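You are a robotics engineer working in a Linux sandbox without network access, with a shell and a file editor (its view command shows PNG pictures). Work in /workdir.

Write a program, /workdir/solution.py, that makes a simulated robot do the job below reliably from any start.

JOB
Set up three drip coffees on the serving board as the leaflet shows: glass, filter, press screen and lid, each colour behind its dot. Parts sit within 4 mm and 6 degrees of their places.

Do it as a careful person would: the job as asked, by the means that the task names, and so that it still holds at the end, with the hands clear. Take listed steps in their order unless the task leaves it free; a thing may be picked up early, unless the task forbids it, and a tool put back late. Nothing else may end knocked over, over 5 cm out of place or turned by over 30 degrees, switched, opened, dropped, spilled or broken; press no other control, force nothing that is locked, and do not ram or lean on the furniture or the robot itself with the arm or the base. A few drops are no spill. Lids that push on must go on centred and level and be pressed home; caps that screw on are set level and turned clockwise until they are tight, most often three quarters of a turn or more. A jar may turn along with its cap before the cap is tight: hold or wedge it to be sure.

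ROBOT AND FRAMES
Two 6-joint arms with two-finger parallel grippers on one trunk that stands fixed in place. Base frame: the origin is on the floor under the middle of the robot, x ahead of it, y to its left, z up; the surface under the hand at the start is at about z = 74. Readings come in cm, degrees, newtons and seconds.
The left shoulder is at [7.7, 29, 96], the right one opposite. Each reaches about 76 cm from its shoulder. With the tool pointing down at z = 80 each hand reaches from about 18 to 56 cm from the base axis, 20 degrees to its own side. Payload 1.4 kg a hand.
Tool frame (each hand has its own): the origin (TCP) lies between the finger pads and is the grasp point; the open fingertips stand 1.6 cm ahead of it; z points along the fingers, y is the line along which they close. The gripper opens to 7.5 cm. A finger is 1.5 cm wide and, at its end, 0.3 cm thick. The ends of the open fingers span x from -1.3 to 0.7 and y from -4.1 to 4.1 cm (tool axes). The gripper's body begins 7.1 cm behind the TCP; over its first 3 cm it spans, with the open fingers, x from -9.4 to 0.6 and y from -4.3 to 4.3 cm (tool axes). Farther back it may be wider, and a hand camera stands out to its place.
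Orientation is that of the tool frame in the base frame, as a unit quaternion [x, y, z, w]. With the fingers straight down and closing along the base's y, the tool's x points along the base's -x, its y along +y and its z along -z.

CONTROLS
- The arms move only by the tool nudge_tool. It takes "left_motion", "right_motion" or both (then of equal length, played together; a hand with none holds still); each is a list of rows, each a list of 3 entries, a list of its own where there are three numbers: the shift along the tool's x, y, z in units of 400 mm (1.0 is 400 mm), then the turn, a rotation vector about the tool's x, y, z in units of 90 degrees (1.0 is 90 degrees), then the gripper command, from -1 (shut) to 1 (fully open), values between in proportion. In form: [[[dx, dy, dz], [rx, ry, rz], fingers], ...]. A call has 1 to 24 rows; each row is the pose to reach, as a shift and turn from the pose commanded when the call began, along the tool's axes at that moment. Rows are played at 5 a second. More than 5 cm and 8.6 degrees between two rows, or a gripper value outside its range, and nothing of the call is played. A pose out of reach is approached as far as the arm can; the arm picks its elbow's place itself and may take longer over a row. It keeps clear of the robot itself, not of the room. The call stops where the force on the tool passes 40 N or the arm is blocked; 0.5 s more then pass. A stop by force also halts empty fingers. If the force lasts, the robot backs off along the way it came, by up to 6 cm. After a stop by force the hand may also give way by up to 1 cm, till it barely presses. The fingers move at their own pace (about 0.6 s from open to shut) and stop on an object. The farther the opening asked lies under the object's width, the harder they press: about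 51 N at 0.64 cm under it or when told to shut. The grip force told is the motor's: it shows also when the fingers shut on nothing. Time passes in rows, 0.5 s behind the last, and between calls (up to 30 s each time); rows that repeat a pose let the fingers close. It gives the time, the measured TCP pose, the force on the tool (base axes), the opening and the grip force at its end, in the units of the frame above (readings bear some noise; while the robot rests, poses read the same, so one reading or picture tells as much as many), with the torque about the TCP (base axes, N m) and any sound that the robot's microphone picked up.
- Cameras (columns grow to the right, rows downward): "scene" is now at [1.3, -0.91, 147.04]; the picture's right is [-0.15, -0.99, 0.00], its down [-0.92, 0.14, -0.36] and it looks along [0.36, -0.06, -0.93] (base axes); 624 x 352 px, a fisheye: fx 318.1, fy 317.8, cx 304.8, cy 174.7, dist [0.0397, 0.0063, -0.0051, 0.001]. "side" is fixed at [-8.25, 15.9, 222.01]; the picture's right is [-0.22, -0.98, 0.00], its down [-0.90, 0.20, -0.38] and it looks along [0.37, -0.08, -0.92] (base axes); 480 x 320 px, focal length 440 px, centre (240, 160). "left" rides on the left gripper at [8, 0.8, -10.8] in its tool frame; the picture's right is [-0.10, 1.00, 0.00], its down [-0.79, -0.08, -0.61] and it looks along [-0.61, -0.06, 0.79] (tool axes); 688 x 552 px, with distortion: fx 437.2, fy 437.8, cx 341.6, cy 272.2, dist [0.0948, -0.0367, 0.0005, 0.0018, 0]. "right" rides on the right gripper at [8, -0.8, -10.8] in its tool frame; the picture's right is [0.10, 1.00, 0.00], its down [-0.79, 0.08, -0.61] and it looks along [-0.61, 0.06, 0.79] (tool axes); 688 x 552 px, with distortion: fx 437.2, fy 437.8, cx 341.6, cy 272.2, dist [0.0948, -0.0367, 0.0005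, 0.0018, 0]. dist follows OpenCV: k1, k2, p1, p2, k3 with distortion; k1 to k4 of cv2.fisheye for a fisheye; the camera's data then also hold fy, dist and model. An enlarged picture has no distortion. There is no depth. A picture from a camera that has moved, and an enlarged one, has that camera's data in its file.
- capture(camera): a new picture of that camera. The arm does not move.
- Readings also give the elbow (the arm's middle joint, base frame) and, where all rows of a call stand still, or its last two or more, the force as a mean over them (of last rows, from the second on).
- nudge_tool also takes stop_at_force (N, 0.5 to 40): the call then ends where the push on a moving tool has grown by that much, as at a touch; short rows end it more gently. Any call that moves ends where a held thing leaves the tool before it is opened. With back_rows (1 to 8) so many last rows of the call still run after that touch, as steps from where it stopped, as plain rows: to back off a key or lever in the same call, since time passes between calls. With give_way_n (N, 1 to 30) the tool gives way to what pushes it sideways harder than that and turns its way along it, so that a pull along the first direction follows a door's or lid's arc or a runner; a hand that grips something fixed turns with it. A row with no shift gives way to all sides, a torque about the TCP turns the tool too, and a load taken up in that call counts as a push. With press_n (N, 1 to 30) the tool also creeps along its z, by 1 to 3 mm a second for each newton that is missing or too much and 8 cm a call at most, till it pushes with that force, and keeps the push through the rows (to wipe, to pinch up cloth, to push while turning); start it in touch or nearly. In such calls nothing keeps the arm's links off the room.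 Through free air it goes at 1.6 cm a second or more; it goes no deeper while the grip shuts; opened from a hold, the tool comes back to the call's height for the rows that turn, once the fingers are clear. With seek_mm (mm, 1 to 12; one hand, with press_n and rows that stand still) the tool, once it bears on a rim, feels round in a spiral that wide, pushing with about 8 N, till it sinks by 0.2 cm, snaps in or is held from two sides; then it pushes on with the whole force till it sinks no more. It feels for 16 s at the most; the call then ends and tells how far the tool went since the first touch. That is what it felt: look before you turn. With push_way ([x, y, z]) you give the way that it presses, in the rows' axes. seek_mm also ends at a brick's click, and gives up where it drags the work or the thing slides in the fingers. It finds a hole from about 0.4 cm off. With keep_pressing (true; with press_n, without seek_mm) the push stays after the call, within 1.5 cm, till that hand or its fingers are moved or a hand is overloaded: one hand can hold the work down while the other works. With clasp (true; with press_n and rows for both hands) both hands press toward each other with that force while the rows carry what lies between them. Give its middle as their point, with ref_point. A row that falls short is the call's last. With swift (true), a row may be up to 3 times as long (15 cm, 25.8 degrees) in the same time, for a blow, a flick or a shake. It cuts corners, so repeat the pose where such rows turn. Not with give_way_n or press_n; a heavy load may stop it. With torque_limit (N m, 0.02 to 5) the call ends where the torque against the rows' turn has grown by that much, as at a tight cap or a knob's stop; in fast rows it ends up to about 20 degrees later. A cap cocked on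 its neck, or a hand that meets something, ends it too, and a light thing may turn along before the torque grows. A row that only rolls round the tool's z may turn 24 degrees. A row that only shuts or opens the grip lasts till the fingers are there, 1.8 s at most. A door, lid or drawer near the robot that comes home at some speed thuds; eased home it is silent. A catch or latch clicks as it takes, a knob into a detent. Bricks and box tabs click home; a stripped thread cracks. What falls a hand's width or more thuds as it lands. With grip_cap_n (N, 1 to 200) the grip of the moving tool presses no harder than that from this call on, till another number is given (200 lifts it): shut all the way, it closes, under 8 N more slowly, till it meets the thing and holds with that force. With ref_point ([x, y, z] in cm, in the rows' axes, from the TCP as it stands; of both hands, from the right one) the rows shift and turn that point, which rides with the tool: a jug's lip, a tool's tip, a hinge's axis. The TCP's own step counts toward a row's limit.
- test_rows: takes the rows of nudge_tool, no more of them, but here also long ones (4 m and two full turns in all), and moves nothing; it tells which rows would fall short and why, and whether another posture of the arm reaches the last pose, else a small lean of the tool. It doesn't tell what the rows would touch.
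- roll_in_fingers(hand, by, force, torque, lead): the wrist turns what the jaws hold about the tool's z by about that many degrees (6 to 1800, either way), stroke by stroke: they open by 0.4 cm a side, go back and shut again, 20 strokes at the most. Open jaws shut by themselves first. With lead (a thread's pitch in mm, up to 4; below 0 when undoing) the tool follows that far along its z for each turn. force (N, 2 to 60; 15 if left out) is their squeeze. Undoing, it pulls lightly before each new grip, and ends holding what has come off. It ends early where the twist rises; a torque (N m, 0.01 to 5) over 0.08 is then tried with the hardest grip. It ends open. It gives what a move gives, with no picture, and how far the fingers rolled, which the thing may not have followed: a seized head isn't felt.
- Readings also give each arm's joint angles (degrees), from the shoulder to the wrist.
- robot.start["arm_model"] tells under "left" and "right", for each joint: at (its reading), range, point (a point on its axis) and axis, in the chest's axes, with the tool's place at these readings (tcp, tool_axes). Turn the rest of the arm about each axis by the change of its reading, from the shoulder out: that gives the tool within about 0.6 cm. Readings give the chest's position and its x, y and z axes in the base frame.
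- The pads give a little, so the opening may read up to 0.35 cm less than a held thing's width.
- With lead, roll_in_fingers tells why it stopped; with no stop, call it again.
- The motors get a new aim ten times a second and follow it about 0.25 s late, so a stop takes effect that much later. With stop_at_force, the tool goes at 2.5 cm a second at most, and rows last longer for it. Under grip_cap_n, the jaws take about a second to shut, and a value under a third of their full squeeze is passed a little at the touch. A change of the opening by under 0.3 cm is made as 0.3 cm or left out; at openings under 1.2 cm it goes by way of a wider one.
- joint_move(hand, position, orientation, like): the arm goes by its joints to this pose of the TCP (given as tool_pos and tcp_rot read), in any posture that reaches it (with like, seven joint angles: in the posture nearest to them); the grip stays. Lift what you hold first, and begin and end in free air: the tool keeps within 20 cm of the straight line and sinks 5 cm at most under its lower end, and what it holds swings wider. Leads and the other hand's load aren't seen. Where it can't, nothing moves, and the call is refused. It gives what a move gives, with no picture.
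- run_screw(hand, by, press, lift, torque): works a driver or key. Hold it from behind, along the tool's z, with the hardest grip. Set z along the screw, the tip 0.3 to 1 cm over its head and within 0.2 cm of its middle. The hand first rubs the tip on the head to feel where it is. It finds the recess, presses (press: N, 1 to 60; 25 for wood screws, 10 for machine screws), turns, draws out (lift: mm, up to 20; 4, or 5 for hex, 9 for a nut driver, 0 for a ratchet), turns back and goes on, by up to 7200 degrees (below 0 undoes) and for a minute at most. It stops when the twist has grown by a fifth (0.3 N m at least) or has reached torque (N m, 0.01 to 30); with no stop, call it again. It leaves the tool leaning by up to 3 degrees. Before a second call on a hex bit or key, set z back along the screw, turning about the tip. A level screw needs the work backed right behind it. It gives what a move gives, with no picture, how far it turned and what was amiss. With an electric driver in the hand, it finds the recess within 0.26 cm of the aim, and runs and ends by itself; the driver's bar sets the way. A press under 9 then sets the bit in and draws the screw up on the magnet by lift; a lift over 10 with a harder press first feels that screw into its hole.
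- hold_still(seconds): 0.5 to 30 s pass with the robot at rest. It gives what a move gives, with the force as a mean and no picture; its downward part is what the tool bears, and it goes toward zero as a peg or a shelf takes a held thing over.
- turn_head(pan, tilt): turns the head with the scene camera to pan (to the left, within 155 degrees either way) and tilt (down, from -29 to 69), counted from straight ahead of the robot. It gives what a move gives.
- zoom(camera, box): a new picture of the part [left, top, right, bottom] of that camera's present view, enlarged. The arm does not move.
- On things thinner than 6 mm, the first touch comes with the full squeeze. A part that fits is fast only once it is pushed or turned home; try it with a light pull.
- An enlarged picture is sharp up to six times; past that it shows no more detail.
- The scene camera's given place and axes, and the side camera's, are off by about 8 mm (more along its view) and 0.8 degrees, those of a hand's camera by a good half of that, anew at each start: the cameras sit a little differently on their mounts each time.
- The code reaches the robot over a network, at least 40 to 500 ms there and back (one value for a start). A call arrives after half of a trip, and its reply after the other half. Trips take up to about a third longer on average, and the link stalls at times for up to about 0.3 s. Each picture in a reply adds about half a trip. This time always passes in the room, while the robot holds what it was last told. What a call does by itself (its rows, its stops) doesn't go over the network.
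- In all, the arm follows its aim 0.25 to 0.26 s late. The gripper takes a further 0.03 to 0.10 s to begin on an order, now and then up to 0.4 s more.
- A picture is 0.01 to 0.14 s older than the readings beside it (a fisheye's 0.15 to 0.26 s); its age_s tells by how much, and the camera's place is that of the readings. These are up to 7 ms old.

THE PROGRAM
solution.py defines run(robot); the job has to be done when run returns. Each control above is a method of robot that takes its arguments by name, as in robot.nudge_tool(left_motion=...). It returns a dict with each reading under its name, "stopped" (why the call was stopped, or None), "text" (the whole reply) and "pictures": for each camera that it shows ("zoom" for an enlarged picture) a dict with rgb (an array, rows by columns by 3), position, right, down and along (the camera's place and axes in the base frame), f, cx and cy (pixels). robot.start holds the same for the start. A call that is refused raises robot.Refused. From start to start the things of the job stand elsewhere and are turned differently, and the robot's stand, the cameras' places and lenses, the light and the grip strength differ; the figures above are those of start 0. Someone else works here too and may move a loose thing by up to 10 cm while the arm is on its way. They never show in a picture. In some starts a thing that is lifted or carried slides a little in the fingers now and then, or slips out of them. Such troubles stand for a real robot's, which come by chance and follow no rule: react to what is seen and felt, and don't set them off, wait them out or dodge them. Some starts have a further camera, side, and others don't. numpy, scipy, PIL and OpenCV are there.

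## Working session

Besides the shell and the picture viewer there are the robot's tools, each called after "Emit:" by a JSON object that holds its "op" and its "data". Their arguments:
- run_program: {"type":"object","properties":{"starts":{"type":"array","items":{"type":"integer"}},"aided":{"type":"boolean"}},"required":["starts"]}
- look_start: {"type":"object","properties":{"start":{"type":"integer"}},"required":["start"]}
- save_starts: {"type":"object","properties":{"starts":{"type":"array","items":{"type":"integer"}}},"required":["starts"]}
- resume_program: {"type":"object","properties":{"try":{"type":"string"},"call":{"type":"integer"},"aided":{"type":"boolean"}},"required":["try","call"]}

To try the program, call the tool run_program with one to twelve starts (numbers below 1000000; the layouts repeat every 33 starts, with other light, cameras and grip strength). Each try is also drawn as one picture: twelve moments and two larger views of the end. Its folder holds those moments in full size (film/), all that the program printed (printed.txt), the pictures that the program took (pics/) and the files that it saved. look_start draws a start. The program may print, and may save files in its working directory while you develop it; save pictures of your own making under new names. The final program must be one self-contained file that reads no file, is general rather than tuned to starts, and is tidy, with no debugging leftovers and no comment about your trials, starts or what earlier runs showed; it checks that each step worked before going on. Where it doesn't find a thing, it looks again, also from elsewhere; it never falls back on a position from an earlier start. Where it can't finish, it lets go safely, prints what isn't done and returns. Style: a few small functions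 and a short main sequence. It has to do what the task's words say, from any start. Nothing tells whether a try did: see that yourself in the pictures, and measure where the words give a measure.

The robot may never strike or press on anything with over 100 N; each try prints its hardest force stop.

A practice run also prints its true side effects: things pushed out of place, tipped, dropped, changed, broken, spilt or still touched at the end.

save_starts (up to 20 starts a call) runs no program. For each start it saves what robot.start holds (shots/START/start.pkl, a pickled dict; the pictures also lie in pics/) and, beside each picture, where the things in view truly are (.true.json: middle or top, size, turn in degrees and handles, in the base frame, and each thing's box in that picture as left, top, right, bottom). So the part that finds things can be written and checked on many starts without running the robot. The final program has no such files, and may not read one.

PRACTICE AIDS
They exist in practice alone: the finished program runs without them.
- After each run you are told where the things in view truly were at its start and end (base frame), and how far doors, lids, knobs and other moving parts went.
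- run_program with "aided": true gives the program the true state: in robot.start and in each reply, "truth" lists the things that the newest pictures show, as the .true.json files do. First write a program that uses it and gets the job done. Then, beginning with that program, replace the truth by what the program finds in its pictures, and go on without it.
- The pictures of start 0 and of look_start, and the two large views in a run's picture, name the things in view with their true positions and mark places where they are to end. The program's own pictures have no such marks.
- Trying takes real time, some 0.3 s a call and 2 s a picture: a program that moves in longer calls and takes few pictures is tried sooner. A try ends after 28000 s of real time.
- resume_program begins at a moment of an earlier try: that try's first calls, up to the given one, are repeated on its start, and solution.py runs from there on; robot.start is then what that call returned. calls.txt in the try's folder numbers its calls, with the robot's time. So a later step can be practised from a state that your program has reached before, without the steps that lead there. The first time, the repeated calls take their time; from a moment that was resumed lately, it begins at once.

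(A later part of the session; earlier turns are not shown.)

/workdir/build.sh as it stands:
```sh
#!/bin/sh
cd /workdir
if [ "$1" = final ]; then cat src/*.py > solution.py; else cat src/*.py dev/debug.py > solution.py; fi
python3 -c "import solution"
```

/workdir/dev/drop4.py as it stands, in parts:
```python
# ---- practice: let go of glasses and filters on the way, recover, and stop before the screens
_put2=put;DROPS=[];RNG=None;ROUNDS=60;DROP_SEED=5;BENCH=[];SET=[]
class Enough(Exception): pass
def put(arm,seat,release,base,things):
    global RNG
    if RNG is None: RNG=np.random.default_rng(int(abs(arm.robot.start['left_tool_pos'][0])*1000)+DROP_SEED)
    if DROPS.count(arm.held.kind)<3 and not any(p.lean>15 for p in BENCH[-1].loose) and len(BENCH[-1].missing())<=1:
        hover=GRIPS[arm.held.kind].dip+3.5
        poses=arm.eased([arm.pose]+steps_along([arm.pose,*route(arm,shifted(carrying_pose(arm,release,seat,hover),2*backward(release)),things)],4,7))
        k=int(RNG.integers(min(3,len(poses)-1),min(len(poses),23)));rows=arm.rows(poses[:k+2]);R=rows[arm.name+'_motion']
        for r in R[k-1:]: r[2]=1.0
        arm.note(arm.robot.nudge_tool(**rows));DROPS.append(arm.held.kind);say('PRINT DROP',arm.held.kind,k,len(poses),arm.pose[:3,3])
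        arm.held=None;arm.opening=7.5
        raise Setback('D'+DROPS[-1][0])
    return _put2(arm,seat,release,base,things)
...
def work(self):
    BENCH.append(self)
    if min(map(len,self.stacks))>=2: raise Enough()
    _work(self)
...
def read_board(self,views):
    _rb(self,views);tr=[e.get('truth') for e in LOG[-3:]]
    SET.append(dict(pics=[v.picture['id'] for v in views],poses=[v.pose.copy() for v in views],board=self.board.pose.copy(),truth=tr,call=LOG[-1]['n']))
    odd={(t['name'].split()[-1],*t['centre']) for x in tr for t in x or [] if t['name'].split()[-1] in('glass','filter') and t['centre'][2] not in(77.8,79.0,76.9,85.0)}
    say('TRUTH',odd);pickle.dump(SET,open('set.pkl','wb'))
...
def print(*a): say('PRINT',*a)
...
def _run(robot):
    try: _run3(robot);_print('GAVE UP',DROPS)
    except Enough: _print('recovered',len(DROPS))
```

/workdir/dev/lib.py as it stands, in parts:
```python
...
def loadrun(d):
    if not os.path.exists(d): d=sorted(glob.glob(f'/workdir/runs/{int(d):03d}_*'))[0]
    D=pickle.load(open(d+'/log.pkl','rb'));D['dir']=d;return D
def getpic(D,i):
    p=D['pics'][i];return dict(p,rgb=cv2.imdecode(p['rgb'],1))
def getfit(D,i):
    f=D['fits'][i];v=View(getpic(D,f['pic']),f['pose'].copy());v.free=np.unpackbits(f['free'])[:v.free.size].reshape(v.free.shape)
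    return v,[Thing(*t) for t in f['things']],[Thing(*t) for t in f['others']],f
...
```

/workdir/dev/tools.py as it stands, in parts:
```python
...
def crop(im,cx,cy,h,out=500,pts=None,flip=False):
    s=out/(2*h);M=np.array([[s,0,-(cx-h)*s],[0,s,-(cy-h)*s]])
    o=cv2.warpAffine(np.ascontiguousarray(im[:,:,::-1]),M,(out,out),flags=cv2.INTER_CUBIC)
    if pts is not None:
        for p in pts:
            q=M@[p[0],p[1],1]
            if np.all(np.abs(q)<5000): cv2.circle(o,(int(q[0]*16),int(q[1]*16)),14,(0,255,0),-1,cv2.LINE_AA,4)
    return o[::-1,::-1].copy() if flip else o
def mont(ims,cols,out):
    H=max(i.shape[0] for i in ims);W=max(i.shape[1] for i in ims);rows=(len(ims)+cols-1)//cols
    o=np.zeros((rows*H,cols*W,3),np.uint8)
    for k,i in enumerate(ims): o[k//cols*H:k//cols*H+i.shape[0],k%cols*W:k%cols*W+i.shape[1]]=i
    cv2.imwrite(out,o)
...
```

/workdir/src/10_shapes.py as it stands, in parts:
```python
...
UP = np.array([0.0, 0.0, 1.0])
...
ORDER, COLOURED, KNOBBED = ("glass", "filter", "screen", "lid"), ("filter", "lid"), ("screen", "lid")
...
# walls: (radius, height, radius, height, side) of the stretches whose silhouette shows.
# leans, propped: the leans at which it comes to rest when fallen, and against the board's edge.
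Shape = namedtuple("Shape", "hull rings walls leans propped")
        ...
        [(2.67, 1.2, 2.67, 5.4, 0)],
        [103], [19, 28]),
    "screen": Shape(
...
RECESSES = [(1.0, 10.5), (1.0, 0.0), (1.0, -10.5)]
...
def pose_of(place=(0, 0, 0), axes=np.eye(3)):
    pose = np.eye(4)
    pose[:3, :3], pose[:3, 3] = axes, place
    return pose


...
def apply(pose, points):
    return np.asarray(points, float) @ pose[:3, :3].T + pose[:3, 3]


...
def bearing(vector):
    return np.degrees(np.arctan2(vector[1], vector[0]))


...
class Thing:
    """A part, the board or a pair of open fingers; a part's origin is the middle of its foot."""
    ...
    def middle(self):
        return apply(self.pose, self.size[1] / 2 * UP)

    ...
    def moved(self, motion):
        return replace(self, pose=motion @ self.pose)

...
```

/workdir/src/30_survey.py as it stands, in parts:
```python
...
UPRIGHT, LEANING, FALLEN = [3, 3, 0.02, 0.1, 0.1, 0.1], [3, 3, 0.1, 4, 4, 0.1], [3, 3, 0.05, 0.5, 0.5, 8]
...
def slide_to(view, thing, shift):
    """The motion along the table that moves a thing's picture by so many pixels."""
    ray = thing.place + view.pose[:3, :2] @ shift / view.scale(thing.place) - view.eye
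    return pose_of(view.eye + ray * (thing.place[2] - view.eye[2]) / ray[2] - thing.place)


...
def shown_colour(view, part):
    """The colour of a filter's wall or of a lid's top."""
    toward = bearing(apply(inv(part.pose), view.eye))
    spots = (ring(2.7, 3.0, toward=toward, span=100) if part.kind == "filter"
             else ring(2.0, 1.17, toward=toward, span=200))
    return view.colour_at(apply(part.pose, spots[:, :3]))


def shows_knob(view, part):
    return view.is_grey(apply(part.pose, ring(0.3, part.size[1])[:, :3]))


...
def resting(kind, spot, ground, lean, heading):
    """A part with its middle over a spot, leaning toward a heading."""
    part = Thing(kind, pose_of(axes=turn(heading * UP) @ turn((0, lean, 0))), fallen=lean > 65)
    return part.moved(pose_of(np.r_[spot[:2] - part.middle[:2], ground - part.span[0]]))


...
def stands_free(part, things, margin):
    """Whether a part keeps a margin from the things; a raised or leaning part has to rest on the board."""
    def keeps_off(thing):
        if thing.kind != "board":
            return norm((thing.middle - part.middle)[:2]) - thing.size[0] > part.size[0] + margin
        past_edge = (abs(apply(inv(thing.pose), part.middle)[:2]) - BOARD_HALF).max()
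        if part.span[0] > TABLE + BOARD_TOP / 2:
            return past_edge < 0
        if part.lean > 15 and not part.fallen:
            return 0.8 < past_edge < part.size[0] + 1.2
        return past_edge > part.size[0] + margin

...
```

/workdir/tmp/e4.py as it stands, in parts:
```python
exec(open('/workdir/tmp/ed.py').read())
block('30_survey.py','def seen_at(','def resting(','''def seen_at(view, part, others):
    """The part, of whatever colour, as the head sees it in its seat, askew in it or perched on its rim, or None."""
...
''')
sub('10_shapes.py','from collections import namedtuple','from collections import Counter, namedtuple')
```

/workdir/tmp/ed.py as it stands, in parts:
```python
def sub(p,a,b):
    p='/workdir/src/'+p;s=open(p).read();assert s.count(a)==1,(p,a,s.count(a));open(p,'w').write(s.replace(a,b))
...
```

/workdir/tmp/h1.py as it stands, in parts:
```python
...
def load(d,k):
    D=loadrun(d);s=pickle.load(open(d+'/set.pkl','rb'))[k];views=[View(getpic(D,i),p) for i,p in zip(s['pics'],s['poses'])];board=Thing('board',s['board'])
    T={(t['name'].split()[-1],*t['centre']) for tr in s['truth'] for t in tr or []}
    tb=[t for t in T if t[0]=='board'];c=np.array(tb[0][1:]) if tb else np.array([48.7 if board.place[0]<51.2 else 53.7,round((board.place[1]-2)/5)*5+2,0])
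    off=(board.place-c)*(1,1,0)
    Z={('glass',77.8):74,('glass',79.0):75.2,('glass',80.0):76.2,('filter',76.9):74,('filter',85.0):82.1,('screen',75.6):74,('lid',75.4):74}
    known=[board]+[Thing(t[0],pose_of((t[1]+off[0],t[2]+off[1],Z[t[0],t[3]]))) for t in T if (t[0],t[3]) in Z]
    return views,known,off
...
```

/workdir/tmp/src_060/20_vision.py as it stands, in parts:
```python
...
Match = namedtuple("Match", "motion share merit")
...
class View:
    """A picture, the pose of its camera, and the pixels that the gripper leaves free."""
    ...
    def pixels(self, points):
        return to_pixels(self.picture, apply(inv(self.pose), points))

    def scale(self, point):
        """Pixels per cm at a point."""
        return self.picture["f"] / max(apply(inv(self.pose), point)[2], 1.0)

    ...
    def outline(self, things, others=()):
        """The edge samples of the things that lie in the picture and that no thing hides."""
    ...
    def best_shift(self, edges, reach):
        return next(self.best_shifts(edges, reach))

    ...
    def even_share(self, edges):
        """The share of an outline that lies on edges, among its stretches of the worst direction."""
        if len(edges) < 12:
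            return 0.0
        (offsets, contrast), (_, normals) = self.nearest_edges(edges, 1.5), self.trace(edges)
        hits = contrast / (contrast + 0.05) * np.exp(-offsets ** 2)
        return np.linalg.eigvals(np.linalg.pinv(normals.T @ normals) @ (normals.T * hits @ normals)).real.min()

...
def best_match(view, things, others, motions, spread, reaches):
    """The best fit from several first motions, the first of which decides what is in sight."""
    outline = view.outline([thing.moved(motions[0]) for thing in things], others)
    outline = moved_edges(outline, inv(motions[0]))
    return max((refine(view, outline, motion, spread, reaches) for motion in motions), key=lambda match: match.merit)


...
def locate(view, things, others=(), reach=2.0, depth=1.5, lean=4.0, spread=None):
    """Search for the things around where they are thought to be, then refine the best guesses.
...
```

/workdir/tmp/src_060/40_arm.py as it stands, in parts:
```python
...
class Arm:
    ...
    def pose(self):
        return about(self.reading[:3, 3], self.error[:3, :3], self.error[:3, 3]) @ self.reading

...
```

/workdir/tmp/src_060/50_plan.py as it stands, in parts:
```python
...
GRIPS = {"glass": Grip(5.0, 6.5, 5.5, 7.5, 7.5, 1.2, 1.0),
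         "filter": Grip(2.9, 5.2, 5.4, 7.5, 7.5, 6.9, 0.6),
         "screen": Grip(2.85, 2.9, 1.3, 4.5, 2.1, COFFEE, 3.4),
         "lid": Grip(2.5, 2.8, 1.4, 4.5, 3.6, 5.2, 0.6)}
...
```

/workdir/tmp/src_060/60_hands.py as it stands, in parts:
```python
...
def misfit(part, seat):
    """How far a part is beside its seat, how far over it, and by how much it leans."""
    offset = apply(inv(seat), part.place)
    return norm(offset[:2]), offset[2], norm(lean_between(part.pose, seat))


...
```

```bash
cd /workdir; cat > tmp/i8.py <<'EOF'
exec(open('/workdir/dev/lib.py').read())
ims=[]
for st,k,c in((11,-1,(45.1,-3.1,80.6)),(11,-7,(45.1,-3.1,80.6)),(17,-1,(47.7,17.7,79.8)),(17,-8,(47.7,17.7,79.8))):
    d=f'runs/060_start{st}';D=loadrun(d);s=pickle.load(open(d+'/set.pkl','rb'))[k];v=View(getpic(D,s['pics'][0]),s['poses'][0]);board=Thing('board',s['board'])
    c=np.array(c)+(board.place-((48.7,2,74) if st==11 else(53.7,7,74)))*(1,1,0)
    known=[board]+[Thing('glass',board.pose@pose_of((*r,1.2))) for r in RECESSES];R=[]
    for lean,h in product((19,28,40,50),range(0,360,20)):
        p=resting('filter',c,76.2,lean,h);p=p.moved(pose_of((c-p.middle)*UP));_,sh=v.best_shift(v.outline([p],known)[::2],0.8*v.scale(c))
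        m=best_match(v,[p],known,[slide_to(v,p,sh)],LEANING,(3,2,1.5,1.5));q=p.moved(m.motion);R.append((v.even_share(v.outline([q],known)),q))
    e,q=max(R,key=lambda r:r[0]);print(st,k,'%.2f'%e,q.middle.round(1),'l%.0f h%.0f'%(q.lean,bearing(q.pose[:3,2])),np.round(q.span,1),shown_colour(v,q),stands_free(q,known,-1.2),apply(inv(board.pose),q.middle).round(1))
    ims.append(crop(v.picture['rgb'],*v.pixels(q.middle),8*v.scale(q.middle),300,v.pixels(v.outline([q],known)[:,:3])[::3],False))
mont(ims,4,'tmp/m.png')
EOF
python3 tmp/i8.py; grep -n "TRUTH" runs/060_start10/out.txt | cut -c1-100 | cat -n | tail -14
```

```text
11 -1 0.47 [45.9 -3.2 80.5] l54 h-139 [76.1 84.5] blue True [-3.7 -5.1  6.5]
11 -7 0.48 [45.9 -3.3 80.6] l52 h-142 [76.3 84.6] blue True [-3.7 -5.1  6.6]
17 -1 0.68 [47.4 18.6 79.8] l40 h165 [75.7 83.8] yellow False [-6.1 10.7  5.8]
17 -8 0.67 [47.4 18.6 79.8] l40 h165 [75.7 83.8] yellow False [-6.1 10.7  5.8]
     4	272:TRUTH set()
     5	318:TRUTH {('glass', 33.3, 4.9, 76.6)}
     6	379:TRUTH {('glass', 33.3, 4.9, 76.6)}
     7	455:TRUTH set()
     8	508:TRUTH set()
     9	583:TRUTH set()
    10	630:TRUTH set()
    11	720:TRUTH {('filter', 51.5, 3.7, 85.6)}
    12	832:TRUTH set()
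    13	874:TRUTH set()
    14	916:TRUTH set()
    15	961:TRUTH set()
    16	1008:TRUTH set()
    17	1053:TRUTH set()
```

View /workdir/tmp/m.png

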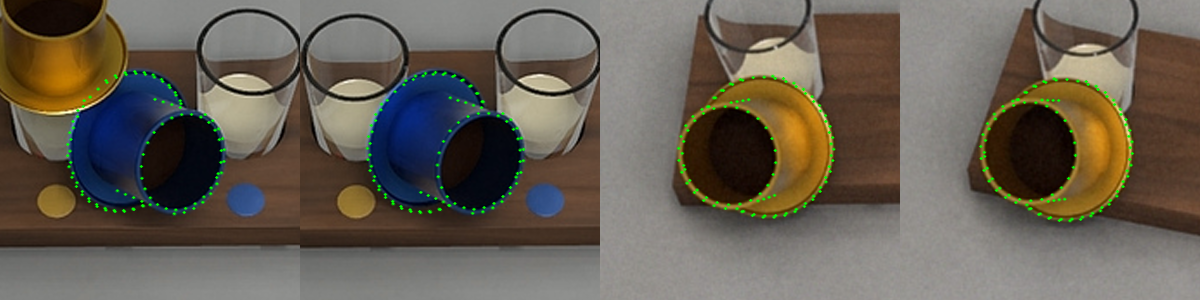

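```bash
cd /workdir; python3 - <<'EOF'
exec(open('/workdir/tmp/ed.py').read())
sub('10_shapes.py','[103], [19, 28]),','[103], [19, 30, 42, 54]),')
sub('10_shapes.py',"when fallen, and against the board's edge.","when fallen, and against something.")
sub('30_survey.py','            return past_edge < 0\n','            return past_edge < 1\n')
EOF
time python3 tmp/i7.py 060 10,10 11,-1 11,-4 11,-7 17,-1 17,-5 17,-8; python3 tmp/i2.py 047 050; python3 tmp/i1.py | cut -c1-120
```

```text
10,10 [1, 1, 1] missing [] <yellow filter [51.1  3.8 85.3] l0 h21> <blue filter [ 49.4 -18.2  85. ] l0 h37>
11,-1 [2, 2, 1] missing [] <blue filter [45.9 -3.3 80.6] l55 h-141>
11,-4 [2, 2, 1] missing [] <blue filter [46.1 -3.  80.7] l55 h-141>
11,-7 [1, 1, 1] missing [] <blue filter [46.  -3.3 80.6] l57 h-141>
17,-1 [1, 1, 2] missing [] <yellow filter [47.1 18.4 80.4] l40 h165>
17,-5 [1, 1, 2] missing [] <yellow filter [47.1 18.5 80.4] l40 h165>
17,-8 [1, 1, 1] missing [] <yellow filter [47.1 18.5 80.3] l40 h165>
24

56/14.7 [49.9 10.6 77.5]  | yellow [49.9 10.6 77.4] l21 e0.65*
56/14.14 [49.9 10.7 77.5]  | yellow [49.9 10.7 77.4] l21 e0.66*
56/16.8 [53.9 10.6 77.9]  | blue [53.5 10.7 78.2] l31 e0.66*
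56/16.9 [58.4  6.7 77.5]  | yellow [58.5  6.8 77.4] l20 e0.65* | blue [53.1 12.2 77.4] l18 e0.57
56/16.11 [58.4  6.4 77.5]  | yellow [58.3  6.5 77.4] l20 e0.68* | red [44.  10.6 77.8] l31 e0.68 | blue [52.9 12.  77.4]
56/16.9 [53.2 12.1 77.4]  | yellow [58.5  6.8 77.4] l20 e0.65 | blue [53.1 12.2 77.4] l18 e0.57*
56/16.11 [53.1 11.9 77.4]  | yellow [58.3  6.5 77.4] l20 e0.68 | red [44.  10.6 77.8] l31 e0.68 | blue [52.9 12.  77.4] 
56/16.10 [44.2 10.8 77.9]  | red [44.2 10.8 77.8] l30 e0.66* | yellow [58.5  6.8 77.4] l20 e0.65 | blue [53.1 12.2 77.4]
56/16.11 [44.1 10.6 77.9]  | yellow [58.3  6.5 77.4] l20 e0.68 | red [44.  10.6 77.8] l31 e0.68* | blue [52.9 12.  77.4]
56/17.5 [38.4 35.9 77.3] 
56/17.8 [38.1 36.  77.3] 
56/18.7 [56.2 14.8 77.4]  | yellow [56.2 14.8 77.5] l20 e0.64*
56/18.8 [56.2 14.8 77.4]  | yellow [56.2 14.8 77.5] l20 e0.64*
56/4.5 [45.5 26.6 77.3] 
56/4.7 [46.9 47.6 77.3] 
56/4.7 [46.6 29.1 77.3] 
56/6.12 [50.4 16.3 77.3] 
56/6.14 [50.2 16.6 77.3] 
56/8.7 [45.1 23.  77.3] 
real	1m54.921s
user	3m36.560s
sys	0m0.305s
```

```bash
cd /workdir; cat > tmp/i9.py <<'EOF'
exec(open('/workdir/dev/lib.py').read())
from multiprocessing import Pool
def one(d):
    D=loadrun(d);out=[];last=None
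    for i,f in enumerate(D['fits']):
        if f['who']=='seen_at' and f['a'][0]==0.6 and f['things'][0][2] and D['fits'][i+1]['who']=='seen_at':
            v,T,O,_=getfit(D,i);part=T[0]
            if f['pic']!=last: view=v;last=f['pic']
            u,l=Match(*f['match']),Match(*D['fits'][i+1]['match']);m=l if l.merit>u.merit+0.05 else u;seen=part.moved(m.motion)
            ok=lambda s,m:(part.kind!='lid' or shows_knob(view,s)) and m.share>(0.56 if part.kind=='lid' else 0.38)
            old=ok(seen,m) and shown_colour(view,seen)==part.colour
            anyc=ok(seen,m) and shown_colour(view,seen)!=''
            raised=part.moved(pose_of(GRIPS[part.kind].dip*UP));p=locate(view,[raised],O,2.8,0.,0.,spread=UPRIGHT);s=raised.moved(p.motion)
            out.append((d[5:],i,part.kind,old,anyc,m.share,p.share,ok(s,p) and shown_colour(view,s)!='',misfit(s,part.pose)[0]))
    return out
R=[os.path.dirname(f) for r in sys.argv[1:] for f in sorted(glob.glob(f'runs/{r}_*/log.pkl'))]
with Pool(2) as P: O=[x for o in P.map(one,R,1) for x in o]
pickle.dump(O,open('tmp/i9.pkl','wb'))
for kind in COLOURED:
    A=[o for o in O if o[2]==kind];print(kind,len(A),'any-colour differs',[o for o in A if o[3]!=o[4]])
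    print(' present: perched-match top',[(o[0],o[1],round(o[5],2),round(o[6],2)) for o in sorted([o for o in A if o[3]],key=lambda o:o[5]-o[6])[:5]])
    print(' absent: perched top',[(o[0],o[1],round(o[5],2),round(o[6],2),round(o[8],1)) for o in sorted([o for o in A if not o[3] and o[7]],key=lambda o:-o[6])[:8]])
    print(' absent: any top',[(o[0],o[1],round(o[5],2),round(o[6],2),round(o[8],1)) for o in sorted([o for o in A if not o[3]],key=lambda o:-o[6])[:5]])
EOF
time python3 tmp/i9.py 045 046 047 050
```

```text
filter 861 any-colour differs []
 present: perched-match top [('045_start82', 316, np.float64(0.46), np.float64(0.5)), ('047_start120', 278, np.float64(0.47), np.float64(0.5)), ('047_start122', 346, np.float64(0.42), np.float64(0.45)), ('045_start71', 320, np.float64(0.47), np.float64(0.5)), ('045_start71', 359, np.float64(0.47), np.float64(0.49))]
 absent: perched top []
 absent: any top [('047_start126', 68, np.float64(0.19), np.float64(0.31), np.float64(4.0)), ('046_start118', 78, np.float64(0.12), np.float64(0.28), np.float64(4.0)), ('047_start117', 73, np.float64(0.22), np.float64(0.28), np.float64(3.9)), ('046_start117', 74, np.float64(0.21), np.float64(0.27), np.float64(2.0)), ('047_start117', 207, np.float64(0.22), np.float64(0.27), np.float64(3.9))]
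lid 861 any-colour differs []
 present: perched-match top [('047_start131', 316, np.float64(0.71), np.float64(0.67)), ('047_start126', 331, np.float64(0.65), np.float64(0.6)), ('045_start93', 310, np.float64(0.69), np.float64(0.64)), ('045_start83', 329, np.float64(0.73), np.float64(0.67)), ('050_start117', 305, np.float64(0.73), np.float64(0.67))]
 absent: perched top []
 absent: any top [('046_start101', 221, np.float64(0.5), np.float64(0.45), np.float64(4.0)), ('045_start79', 245, np.float64(0.33), np.float64(0.45), np.float64(4.2)), ('050_start135', 224, np.float64(0.49), np.float64(0.45), np.float64(4.4)), ('047_start129', 287, np.float64(0.33), np.float64(0.44), np.float64(4.5)), ('047_start128', 214, np.float64(0.36), np.float64(0.44), np.float64(4.1))]
real	1m18.500s
user	2m34.237s
sys	0m1.034s
```

```bash
cd /workdir; sed -e 's/DROP_SEED=5/DROP_SEED=7;MOST=dict(glass=0,filter=2,screen=2,lid=2)/' -e 's/DROPS.count(arm.held.kind)<3/DROPS.count(arm.held.kind)<MOST[arm.held.kind]/' -e 's/    if min(map(len,self.stacks))>=2: raise Enough()/    pass/' -e "s/in('glass','filter') and t\['centre'\]\[2\] not in(77.8,79.0,76.9,85.0)/in ORDER and (t['name'].split()[-1],t['centre'][2]) not in list(zip(ORDER*2,(77.8,76.9,75.6,75.4,79.0,85.0,86.1,88.7)))/" -e "s/_print('GAVE UP',DROPS)/_print('GAVE UP' if BENCH[-1].wanted() else 'done',''.join(d[0] for d in DROPS))/" dev/drop4.py > dev/drop5.py; cat dev/drop5.py | tail -22; ./build.sh; cat dev/drop5.py >> solution.py; python3 -c "import solution"
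```

```text
        arm.note(arm.robot.nudge_tool(**rows));DROPS.append(arm.held.kind);say('PRINT DROP',arm.held.kind,k,len(poses),arm.pose[:3,3])
        arm.held=None;arm.opening=7.5
        raise Setback('D'+DROPS[-1][0])
    return _put2(arm,seat,release,base,things)
_work=Bench.work
def work(self):
    BENCH.append(self)
    pass
    _work(self)
Bench.work=work
_rb=Bench.read_board
def read_board(self,views):
    _rb(self,views);tr=[e.get('truth') for e in LOG[-3:]]
    SET.append(dict(pics=[v.picture['id'] for v in views],poses=[v.pose.copy() for v in views],board=self.board.pose.copy(),truth=tr,call=LOG[-1]['n']))
    odd={(t['name'].split()[-1],*t['centre']) for x in tr for t in x or [] if t['name'].split()[-1] in ORDER and (t['name'].split()[-1],t['centre'][2]) not in list(zip(ORDER*2,(77.8,76.9,75.6,75.4,79.0,85.0,86.1,88.7)))}
    say('TRUTH',odd);pickle.dump(SET,open('set.pkl','wb'))
Bench.read_board=read_board
def print(*a): say('PRINT',*a)
_run3=_run
def _run(robot):
    try: _run3(robot);_print('GAVE UP' if BENCH[-1].wanted() else 'done',''.join(d[0] for d in DROPS))
    except Enough: _print('recovered',len(DROPS))
```

Emit:
{"op": "run_program", "data": {"starts": [1,3,5,7,9,12,15,19,20,21,22,23], "aided": true}}

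```text
start 1: the program ran to its end; ended at 1150 s after 394 calls; force stops 0; side effects: none; picture: runs/061_start1/film.png
truly, at the start (base frame, cm): coffee glass middle [34.2, 16.7, 77.8], turned -77.0 degrees; coffee filter middle [31.5, 44.2, 76.9], turned -75.0 degrees; press screen middle [33.7, -7.5, 75.6], turned -137.0 degrees; filter lid middle [36.1, -37.3, 75.4], turned -92.0 degrees; coffee glass middle [49.6, 24.1, 77.8], turned -122.0 degrees; coffee filter middle [61.6, 35.5, 76.9], turned -80.0 degrees; press screen middle [44.0, -18.1, 75.6], turned -77.0 degrees; filter lid middle [47.2, -30.5, 75.4], turned -78.0 degrees; coffee glass middle [39.3, 30.6, 77.8], turned -90.0 degrees; coffee filter middle [47.5, 46.7, 76.9], turned -100.0 degrees; press screen middle [35.5, -29.1, 75.6], turned -79.0 degrees; filter lid middle [48.2, -40.2, 75.4], turned 30.0 degrees; serving board middle [48.7, 2.0, 75.1], turned -90.0 degrees; leaflet middle [74.0, -0.5, 87.3], turned -77.0 degrees
truly, at the end (base frame, cm): coffee glass middle [49.8, -8.4, 79.0], turned -107.0 degrees; coffee filter middle [49.7, 12.5, 85.0], turned -126.0 degrees; press screen middle [45.2, -4.5, 77.6], turned -166.0 degrees; filter lid middle [36.1, -37.3, 75.4], turned -92.0 degrees; coffee glass middle [49.7, 12.6, 79.0], turned -136.0 degrees; coffee filter middle [49.7, 2.0, 85.0], turned -118.0 degrees; press screen middle [49.6, 12.7, 86.1], turned -70.0 degrees; filter lid middle [47.2, -30.5, 75.4], turned -78.0 degrees; coffee glass middle [49.6, 1.9, 79.0], turned -121.0 degrees; coffee filter middle [49.7, -8.5, 85.0], turned -139.0 degrees; press screen middle [49.6, 2.2, 86.1], turned -44.0 degrees; filter lid middle [48.2, -40.2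, 75.4], turned 30.0 degrees
GAVE UP ffss
calls 394 pics 134 cpu 391

start 3: the program ran to its end; ended at 1142 s after 466 calls; force stops 0; side effects: none; picture: runs/061_start3/film.png
truly, at the start (base frame, cm): coffee glass middle [35.2, 15.9, 77.8], turned -51.0 degrees; coffee filter middle [42.2, 44.5, 76.9], turned -83.0 degrees; press screen middle [33.1, -19.7, 75.6], turned -71.0 degrees; filter lid middle [43.1, -34.3, 75.4], turned -115.0 degrees; coffee glass middle [53.1, 23.6, 77.8], turned -90.0 degrees; coffee filter middle [55.3, 34.4, 76.9], turned -36.0 degrees; press screen middle [60.6, -22.2, 75.6], turned -109.0 degrees; filter lid middle [54.2, -33.2, 75.4], turned -100.0 degrees; coffee glass middle [40.4, 34.3, 77.8], turned 21.0 degrees; coffee filter middle [55.4, 47.2, 76.9], turned -68.0 degrees; press screen middle [46.5, -26.1, 75.6], turned -78.0 degrees; filter lid middle [50.0, -45.1, 75.4], turned -129.0 degrees; serving board middle [48.7, 2.0, 75.1], turned -90.0 degrees; leaflet middle [78.0, 14.7, 87.3], turned -108.0 degrees
truly, at the end (base frame, cm): coffee glass middle [49.7, -8.5, 79.0], turned -93.0 degrees; coffee filter middle [49.7, 12.5, 85.0], turned -127.0 degrees; filter lid middle [44.9, 10.1, 77.7], turned 155.0 degrees; coffee glass middle [49.7, 12.5, 79.0], turned -105.0 degrees; coffee filter middle [49.7, 2.0, 85.0], turned -72.0 degrees; press screen middle [49.5, 2.0, 86.1], turned -81.0 degrees; filter lid middle [49.7, 2.0, 88.7], turned -60.0 degrees; coffee glass middle [49.8, 2.1, 79.0], turned -20.0 degrees; coffee filter middle [49.7, -8.3, 85.0], turned 137.0 degrees; press screen middle [49.9, 12.5, 86.1], turned -36.0 degrees; filter lid middle [49.6, -8.4, 88.7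], turned -83.0 degrees
GAVE UP ffssl
calls 466 pics 161 cpu 503

start 5: the program ran to its end; ended at 783 s after 272 calls; force stops 0; side effects: phin filter1 on the floor; picture: runs/061_start5/film.png
truly, at the start (base frame, cm): coffee glass middle [40.2, 15.8, 77.8], turned -125.0 degrees; coffee filter middle [38.9, 50.8, 76.9], turned -64.0 degrees; press screen middle [49.0, -13.7, 75.6], turned 84.0 degrees; filter lid middle [51.3, -40.5, 75.4], turned -99.0 degrees; coffee glass middle [65.0, 28.8, 77.8], turned -84.0 degrees; coffee filter middle [55.0, 41.4, 76.9], turned -101.0 degrees; press screen middle [65.1, -17.6, 75.6], turned -91.0 degrees; filter lid middle [67.8, -27.8, 75.4], turned -93.0 degrees; coffee glass middle [53.6, 31.1, 77.8], turned -100.0 degrees; coffee filter middle [72.6, 48.5, 76.9], turned -27.0 degrees; press screen middle [40.3, -24.0, 75.6], turned -89.0 degrees; filter lid middle [50.8, -28.6, 75.4], turned 10.0 degrees
truly, at the end (base frame, cm): coffee glass middle [54.8, -3.6, 79.0], turned -152.0 degrees; coffee filter middle [54.7, 17.4, 85.0], turned -112.0 degrees; press screen middle [49.0, -13.7, 75.6], turned 84.0 degrees; filter lid middle [51.3, -40.5, 75.4], turned -99.0 degrees; coffee glass middle [54.7, 17.5, 79.0], turned -97.0 degrees; coffee filter middle [-14.2, 15.3, 7.9], turned -129.0 degrees; press screen middle [65.1, -17.6, 75.6], turned -91.0 degrees; filter lid middle [67.8, -27.8, 75.4], turned -93.0 degrees; coffee glass middle [54.6, 7.1, 79.0], turned -129.0 degrees; coffee filter middle [54.7, -3.5, 85.0], turned -106.0 degrees; press screen middle [40.3, -24.0, 75.6], turned -89.0 degrees; filter lid middle [50.8, -28.6, 75.4], turned 10.0 degrees
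GAVE UP f
calls 272 pics 89 cpu 442

start 7: the program ran to its end; ended at 1367 s after 466 calls; force stops 0; side effects: none; picture: runs/061_start7/film.png
truly, at the start (base frame, cm): coffee glass middle [40.0, 25.2, 77.8], turned -179.0 degrees; coffee filter middle [46.2, 33.9, 76.9], turned -86.0 degrees; press screen middle [38.9, -19.0, 75.6], turned 177.0 degrees; filter lid middle [32.1, -32.5, 75.4], turned -78.0 degrees; coffee glass middle [53.7, 23.6, 77.8], turned -93.0 degrees; coffee filter middle [64.9, 34.2, 76.9], turned -83.0 degrees; press screen middle [61.2, -21.3, 75.6], turned -123.0 degrees; filter lid middle [51.4, -29.9, 75.4], turned -92.0 degrees; coffee glass middle [34.6, 37.4, 77.8], turned 79.0 degrees; coffee filter middle [59.6, 48.8, 76.9], turned -113.0 degrees; press screen middle [53.5, -18.5, 75.6], turned -88.0 degrees; filter lid middle [49.0, -42.1, 75.4], turned -150.0 degrees; serving board middle [48.7, 2.0, 75.1], turned -90.0 degrees
truly, at the end (base frame, cm): coffee glass middle [49.8, 1.8, 79.0], turned 156.0 degrees; coffee filter middle [49.7, 12.6, 85.0], turned -43.0 degrees; press screen middle [49.5, 1.8, 86.1], turned -169.0 degrees; filter lid middle [32.1, -32.5, 75.4], turned -78.0 degrees; coffee glass middle [49.6, 12.6, 79.0], turned -106.0 degrees; coffee filter middle [49.6, 1.9, 85.0], turned -96.0 degrees; press screen middle [57.2, -5.6, 75.4], turned -42.0 degrees; filter lid middle [51.4, -29.9, 75.4], turned -92.0 degrees; coffee glass middle [49.9, -8.4, 79.0], turned 21.0 degrees; coffee filter middle [49.8, -8.5, 85.0], turned 124.0 degrees; press screen middle [49.7, 12.8, 86.1], turned -59.0 degrees; filter lid middle [49.0, -42.1, 75.4], turned -150.0 degrees
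GAVE UP ffss
calls 466 pics 167 cpu 563

start 9: the program ran to its end; ended at 833 s after 260 calls; force stops 0; side effects: none; picture: runs/061_start9/film.png
truly, at the start (base frame, cm): coffee glass middle [35.2, 14.5, 77.8], turned -115.0 degrees; coffee filter middle [39.7, 34.6, 76.9], turned -91.0 degrees; press screen middle [47.1, -32.3, 75.6], turned -92.0 degrees; filter lid middle [35.7, -47.7, 75.4], turned -103.0 degrees; coffee glass middle [62.0, 13.3, 77.8], turned -94.0 degrees; coffee filter middle [46.3, 22.2, 76.9], turned -91.0 degrees; press screen middle [54.6, -29.8, 75.6], turned -71.0 degrees; filter lid middle [43.9, -41.8, 75.4], turned -87.0 degrees; coffee glass middle [52.5, 13.2, 77.8], turned -101.0 degrees; coffee filter middle [51.1, 40.6, 76.9], turned -116.0 degrees; press screen middle [34.7, -36.5, 75.6], turned -56.0 degrees; filter lid middle [48.7, -56.5, 75.4], turned 48.0 degrees; serving board middle [48.7, -8.0, 75.1], turned -90.0 degrees
truly, at the end (base frame, cm): coffee glass middle [49.8, -18.3, 79.0], turned -155.0 degrees; coffee filter middle [39.7, 34.6, 76.9], turned -91.0 degrees; press screen middle [47.1, -32.3, 75.6], turned -92.0 degrees; filter lid middle [35.7, -47.7, 75.4], turned -103.0 degrees; coffee glass middle [49.8, -8.1, 79.0], turned -116.0 degrees; coffee filter middle [49.5, -2.8, 85.0], turned -20.0 degrees; press screen middle [54.6, -29.8, 75.6], turned -71.0 degrees; filter lid middle [43.9, -41.8, 75.4], turned -87.0 degrees; coffee glass middle [49.8, 2.4, 79.0], turned -114.0 degrees; coffee filter middle [49.8, -18.5, 85.0], turned 154.0 degrees; press screen middle [34.7, -36.5, 75.6], turned -56.0 degrees; filter lid middle [48.7, -56.5, 75.4], turned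 48.0 degrees
GAVE UP ff
calls 260 pics 95 cpu 501

start 12: the program ran to its end; ended at 662 s after 242 calls; force stops 0; side effects: none; picture: runs/061_start12/film.png
truly, at the start (base frame, cm): coffee glass middle [35.0, 25.1, 77.8], turned -81.0 degrees; coffee filter middle [42.0, 44.7, 76.9], turned -71.0 degrees; press screen middle [45.4, -19.3, 75.6], turned 122.0 degrees; filter lid middle [35.9, -36.6, 75.4], turned -104.0 degrees; coffee glass middle [51.0, 23.3, 77.8], turned -79.0 degrees; coffee filter middle [61.6, 34.9, 76.9], turned -90.0 degrees; press screen middle [52.9, -19.5, 75.6], turned -88.0 degrees; filter lid middle [56.7, -29.7, 75.4], turned -63.0 degrees; coffee glass middle [45.6, 32.5, 77.8], turned -71.0 degrees; coffee filter middle [55.4, 49.4, 76.9], turned -66.0 degrees; press screen middle [41.0, -27.9, 75.6], turned -59.0 degrees; filter lid middle [66.1, -31.8, 75.4], turned -62.0 degrees
truly, at the end (base frame, cm): coffee glass middle [49.8, -8.6, 79.0], turned -113.0 degrees; coffee filter middle [49.7, 12.6, 85.0], turned -79.0 degrees; press screen middle [45.4, -19.3, 75.6], turned 122.0 degrees; filter lid middle [35.9, -36.6, 75.4], turned -104.0 degrees; coffee glass middle [49.8, 12.6, 79.0], turned -93.0 degrees; coffee filter middle [49.8, 1.8, 85.0], turned -140.0 degrees; press screen middle [52.9, -19.5, 75.6], turned -88.0 degrees; filter lid middle [56.7, -29.7, 75.4], turned -63.0 degrees; coffee glass middle [49.7, 1.9, 79.0], turned -107.0 degrees; coffee filter middle [20.0, 4.0, 77.3], turned -50.0 degrees; press screen middle [41.0, -27.9, 75.6], turned -59.0 degrees; filter lid middle [66.1, -31.8, 75.4], turned -62.0 degrees
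GAVE UP ff
calls 242 pics 83 cpu 344

start 15: the program ran to its end; ended at 1285 s after 486 calls; force stops 0; side effects: none; picture: runs/061_start15/film.png
truly, at the start (base frame, cm): coffee glass middle [33.0, 20.4, 77.8], turned 177.0 degrees; coffee filter middle [40.8, 55.2, 76.9], turned -103.0 degrees; press screen middle [40.1, -8.8, 75.6], turned -68.0 degrees; filter lid middle [41.0, -34.5, 75.4], turned -108.0 degrees; coffee glass middle [57.1, 34.0, 77.8], turned -22.0 degrees; coffee filter middle [54.9, 44.1, 76.9], turned -90.0 degrees; press screen middle [60.4, -7.7, 75.6], turned -85.0 degrees; filter lid middle [62.2, -19.8, 75.4], turned -91.0 degrees; coffee glass middle [44.3, 41.0, 77.8], turned -103.0 degrees; coffee filter middle [53.6, 55.6, 76.9], turned -112.0 degrees; press screen middle [46.8, -21.0, 75.6], turned -81.0 degrees; filter lid middle [54.3, -33.4, 75.4], turned -28.0 degrees
truly, at the end (base frame, cm): coffee glass middle [49.5, 1.5, 79.0], turned 163.0 degrees; coffee filter middle [49.7, 22.5, 85.0], turned -148.0 degrees; press screen middle [49.8, 1.5, 86.1], turned -43.0 degrees; filter lid middle [49.7, 22.5, 88.7], turned -17.0 degrees; coffee glass middle [49.8, 22.5, 79.0], turned -37.0 degrees; coffee filter middle [49.7, 12.2, 85.0], turned -116.0 degrees; press screen middle [49.6, 12.3, 86.1], turned -64.0 degrees; filter lid middle [57.6, 6.8, 75.5], turned 69.0 degrees; coffee glass middle [49.7, 12.0, 79.0], turned -141.0 degrees; coffee filter middle [49.6, 1.6, 85.0], turned 77.0 degrees; press screen middle [49.7, 22.5, 86.1], turned -39.0 degrees; filter lid middle [49.7, 1.6, 88.7], turned 12.0 degrees
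GAVE UP ffssll
calls 486 pics 167 cpu 586

start 19: the program ran to its end; ended at 936 s after 462 calls; force stops 0; side effects: none; picture: runs/061_start19/film.png
truly, at the start (base frame, cm): coffee glass middle [34.0, 12.1, 77.8], turned 20.0 degrees; coffee filter middle [42.7, 42.4, 76.9], turned -66.0 degrees; press screen middle [36.3, -11.2, 75.6], turned -85.0 degrees; filter lid middle [35.2, -42.3, 75.4], turned -68.0 degrees; coffee glass middle [42.4, 24.1, 77.8], turned -83.0 degrees; coffee filter middle [63.5, 33.4, 76.9], turned -92.0 degrees; press screen middle [44.3, -19.3, 75.6], turned -112.0 degrees; filter lid middle [66.4, -28.3, 75.4], turned -63.0 degrees; coffee glass middle [35.9, 32.1, 77.8], turned -81.0 degrees; coffee filter middle [63.4, 46.6, 76.9], turned -114.0 degrees; press screen middle [43.1, -28.2, 75.6], turned -88.0 degrees; filter lid middle [44.9, -42.2, 75.4], turned -53.0 degrees; serving board middle [48.7, 2.0, 75.1], turned -90.0 degrees
truly, at the end (base frame, cm): coffee glass middle [49.7, -8.5, 79.0], turned -9.0 degrees; coffee filter middle [49.8, 12.5, 85.0], turned -106.0 degrees; press screen middle [49.6, -8.5, 86.1], turned -82.0 degrees; filter lid middle [49.8, 12.6, 88.7], turned -49.0 degrees; coffee glass middle [49.7, 12.5, 79.0], turned -95.0 degrees; coffee filter middle [49.6, 2.1, 85.0], turned -128.0 degrees; press screen middle [49.9, 12.5, 86.1], turned -83.0 degrees; filter lid middle [49.7, 2.2, 88.7], turned -27.0 degrees; coffee glass middle [49.6, 2.0, 79.0], turned -117.0 degrees; coffee filter middle [49.7, -8.5, 85.0], turned 63.0 degrees; press screen middle [49.7, 2.1, 86.1], turned -56.0 degrees; filter lid middle [49.7, -8.4, 88.7], turned -9.0 degrees
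done ffssll
calls 462 pics 147 cpu 327

start 20: the program ran to its end; ended at 906 s after 446 calls; force stops 0; side effects: none; picture: runs/061_start20/film.png
truly, at the start (base frame, cm): coffee glass middle [33.3, 22.1, 77.8], turned -117.0 degrees; coffee filter middle [45.9, 36.6, 76.9], turned -80.0 degrees; press screen middle [35.0, -14.7, 75.6], turned -163.0 degrees; filter lid middle [43.7, -43.1, 75.4], turned -93.0 degrees; coffee glass middle [64.1, 22.9, 77.8], turned -115.0 degrees; coffee filter middle [65.7, 33.4, 76.9], turned -65.0 degrees; press screen middle [53.2, -18.5, 75.6], turned -116.0 degrees; filter lid middle [55.5, -29.6, 75.4], turned -96.0 degrees; coffee glass middle [35.1, 31.6, 77.8], turned -57.0 degrees; coffee filter middle [50.1, 48.1, 76.9], turned -178.0 degrees; press screen middle [47.4, -26.9, 75.6], turned -96.0 degrees; filter lid middle [61.6, -39.7, 75.4], turned -29.0 degrees; serving board middle [48.7, 2.0, 75.1], turned -90.0 degrees; leaflet middle [72.8, -7.2, 87.3], turned -83.0 degrees
truly, at the end (base frame, cm): coffee glass middle [49.8, -8.5, 79.0], turned -151.0 degrees; coffee filter middle [49.7, 12.5, 85.0], turned -112.0 degrees; press screen middle [49.6, -8.4, 86.1], turned -148.0 degrees; filter lid middle [49.7, 12.4, 88.7], turned -18.0 degrees; coffee glass middle [49.6, 12.5, 79.0], turned -131.0 degrees; coffee filter middle [49.7, 2.0, 85.0], turned -146.0 degrees; press screen middle [49.7, 2.0, 86.1], turned -94.0 degrees; filter lid middle [49.7, 2.1, 88.7], turned -59.0 degrees; coffee glass middle [49.8, 2.0, 79.0], turned -93.0 degrees; coffee filter middle [49.7, -8.4, 85.0], turned -90.0 degrees; press screen middle [49.5, 12.5, 86.1], turned 49.0 degrees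; filter lid middle [49.6, -8.4, 88.7], turned 8.0 degrees
done ffssll
calls 446 pics 147 cpu 291

start 21: the program ran to its end; ended at 1004 s after 374 calls; force stops 0; side effects: none; picture: runs/061_start21/film.png
truly, at the start (base frame, cm): coffee glass middle [36.3, 14.6, 77.8], turned -89.0 degrees; coffee filter middle [44.8, 44.3, 76.9], turned -70.0 degrees; press screen middle [41.4, -18.1, 75.6], turned -104.0 degrees; filter lid middle [40.8, -42.4, 75.4], turned -66.0 degrees; coffee glass middle [53.3, 24.7, 77.8], turned -94.0 degrees; coffee filter middle [64.4, 32.7, 76.9], turned -123.0 degrees; press screen middle [54.8, -20.2, 75.6], turned -71.0 degrees; filter lid middle [61.9, -29.4, 75.4], turned -83.0 degrees; coffee glass middle [44.4, 29.8, 77.8], turned -101.0 degrees; coffee filter middle [58.3, 48.2, 76.9], turned -107.0 degrees; press screen middle [45.4, -32.3, 75.6], turned -119.0 degrees; filter lid middle [60.3, -38.3, 75.4], turned -82.0 degrees; serving board middle [48.7, 2.0, 75.1], turned -90.0 degrees; leaflet middle [71.7, 0.9, 87.3], turned -86.0 degrees
truly, at the end (base frame, cm): coffee glass middle [49.8, -8.6, 79.0], turned -122.0 degrees; coffee filter middle [49.7, 12.4, 85.0], turned -112.0 degrees; press screen middle [48.5, 7.6, 77.6], turned -71.0 degrees; filter lid middle [40.8, -42.4, 75.4], turned -66.0 degrees; coffee glass middle [49.8, 12.5, 79.0], turned -109.0 degrees; coffee filter middle [49.7, 2.0, 85.0], turned 177.0 degrees; press screen middle [49.7, -8.6, 86.1], turned -57.0 degrees; filter lid middle [61.9, -29.4, 75.4], turned -83.0 degrees; coffee glass middle [49.7, 2.0, 79.0], turned -136.0 degrees; coffee filter middle [49.8, -8.5, 85.0], turned -23.0 degrees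; press screen middle [49.7, 2.0, 86.1], turned -79.0 degrees; filter lid middle [60.3, -38.3, 75.4], turned -82.0 degrees
GAVE UP ffs
calls 374 pics 129 cpu 463

start 22: the program ran to its end; ended at 737 s after 231 calls; force stops 0; side effects: none; picture: runs/061_start22/film.png
truly, at the start (base frame, cm): coffee glass middle [36.2, 14.8, 77.8], turned -119.0 degrees; coffee filter middle [33.9, 35.9, 76.9], turned -99.0 degrees; press screen middle [34.3, -16.5, 75.6], turned 131.0 degrees; filter lid middle [41.5, -43.6, 75.4], turned -70.0 degrees; coffee glass middle [56.8, 23.5, 77.8], turned -64.0 degrees; coffee filter middle [57.9, 35.3, 76.9], turned -94.0 degrees; press screen middle [50.8, -21.8, 75.6], turned 108.0 degrees; filter lid middle [51.4, -30.0, 75.4], turned -74.0 degrees; coffee glass middle [46.8, 24.2, 77.8], turned -55.0 degrees; coffee filter middle [68.4, 39.6, 76.9], turned -80.0 degrees; press screen middle [43.2, -28.5, 75.6], turned -121.0 degrees; filter lid middle [58.5, -39.4, 75.4], turned -107.0 degrees; serving board middle [48.7, 2.0, 75.1], turned -90.0 degrees; leaflet middle [74.6, -11.3, 87.3], turned -87.0 degrees
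truly, at the end (base frame, cm): coffee glass middle [49.7, -8.4, 79.0], turned -153.0 degrees; coffee filter middle [49.6, 12.6, 85.0], turned -133.0 degrees; press screen middle [34.3, -16.5, 75.6], turned 131.0 degrees; filter lid middle [41.5, -43.6, 75.4], turned -70.0 degrees; coffee glass middle [49.6, 12.5, 79.0], turned -75.0 degrees; coffee filter middle [49.5, 1.9, 85.0], turned -130.0 degrees; press screen middle [50.8, -21.8, 75.6], turned 108.0 degrees; filter lid middle [51.4, -30.0, 75.4], turned -74.0 degrees; coffee glass middle [49.6, 1.9, 79.0], turned -81.0 degrees; coffee filter middle [58.1, 7.4, 77.3], turned 175.0 degrees; press screen middle [43.2, -28.5, 75.6], turned -121.0 degrees; filter lid middle [58.5, -39.4, 75.4], turned -107.0 degrees
GAVE UP f
calls 231 pics 83 cpu 409

start 23: the program ran to its end; ended at 647 s after 368 calls; force stops 0; side effects: none; picture: runs/061_start23/film.png
truly, at the start (base frame, cm): coffee glass middle [32.1, 16.5, 77.8], turned -85.0 degrees; coffee filter middle [36.8, 47.0, 76.9], turned -97.0 degrees; press screen middle [37.9, -16.7, 75.6], turned -119.0 degrees; filter lid middle [43.0, -39.8, 75.4], turned -72.0 degrees; coffee glass middle [43.7, 22.8, 77.8], turned -87.0 degrees; coffee filter middle [61.0, 33.9, 76.9], turned -89.0 degrees; press screen middle [55.8, -19.9, 75.6], turned -96.0 degrees; filter lid middle [57.5, -32.9, 75.4], turned 93.0 degrees; coffee glass middle [35.1, 26.7, 77.8], turned -69.0 degrees; coffee filter middle [53.0, 46.3, 76.9], turned -52.0 degrees; press screen middle [45.1, -26.1, 75.6], turned -116.0 degrees; filter lid middle [54.7, -44.9, 75.4], turned -108.0 degrees
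truly, at the end (base frame, cm): coffee glass middle [49.8, -8.4, 79.0], turned -122.0 degrees; coffee filter middle [49.7, 12.4, 85.0], turned -146.0 degrees; press screen middle [49.8, -8.5, 86.1], turned -114.0 degrees; filter lid middle [49.7, 12.4, 88.7], turned -19.0 degrees; coffee glass middle [49.7, 12.5, 79.0], turned -98.0 degrees; coffee filter middle [49.8, 2.0, 85.0], turned -125.0 degrees; press screen middle [49.7, 2.0, 86.1], turned -71.0 degrees; filter lid middle [49.7, 2.1, 88.7], turned 132.0 degrees; coffee glass middle [49.7, 1.9, 79.0], turned -93.0 degrees; coffee filter middle [49.9, -8.4, 85.0], turned -137.0 degrees; press screen middle [49.8, 12.5, 86.1], turned -46.0 degrees; filter lid middle [49.8, -8.5, 88.7], turned -65.0 degrees
done ffssll
calls 368 pics 126 cpu 167
```

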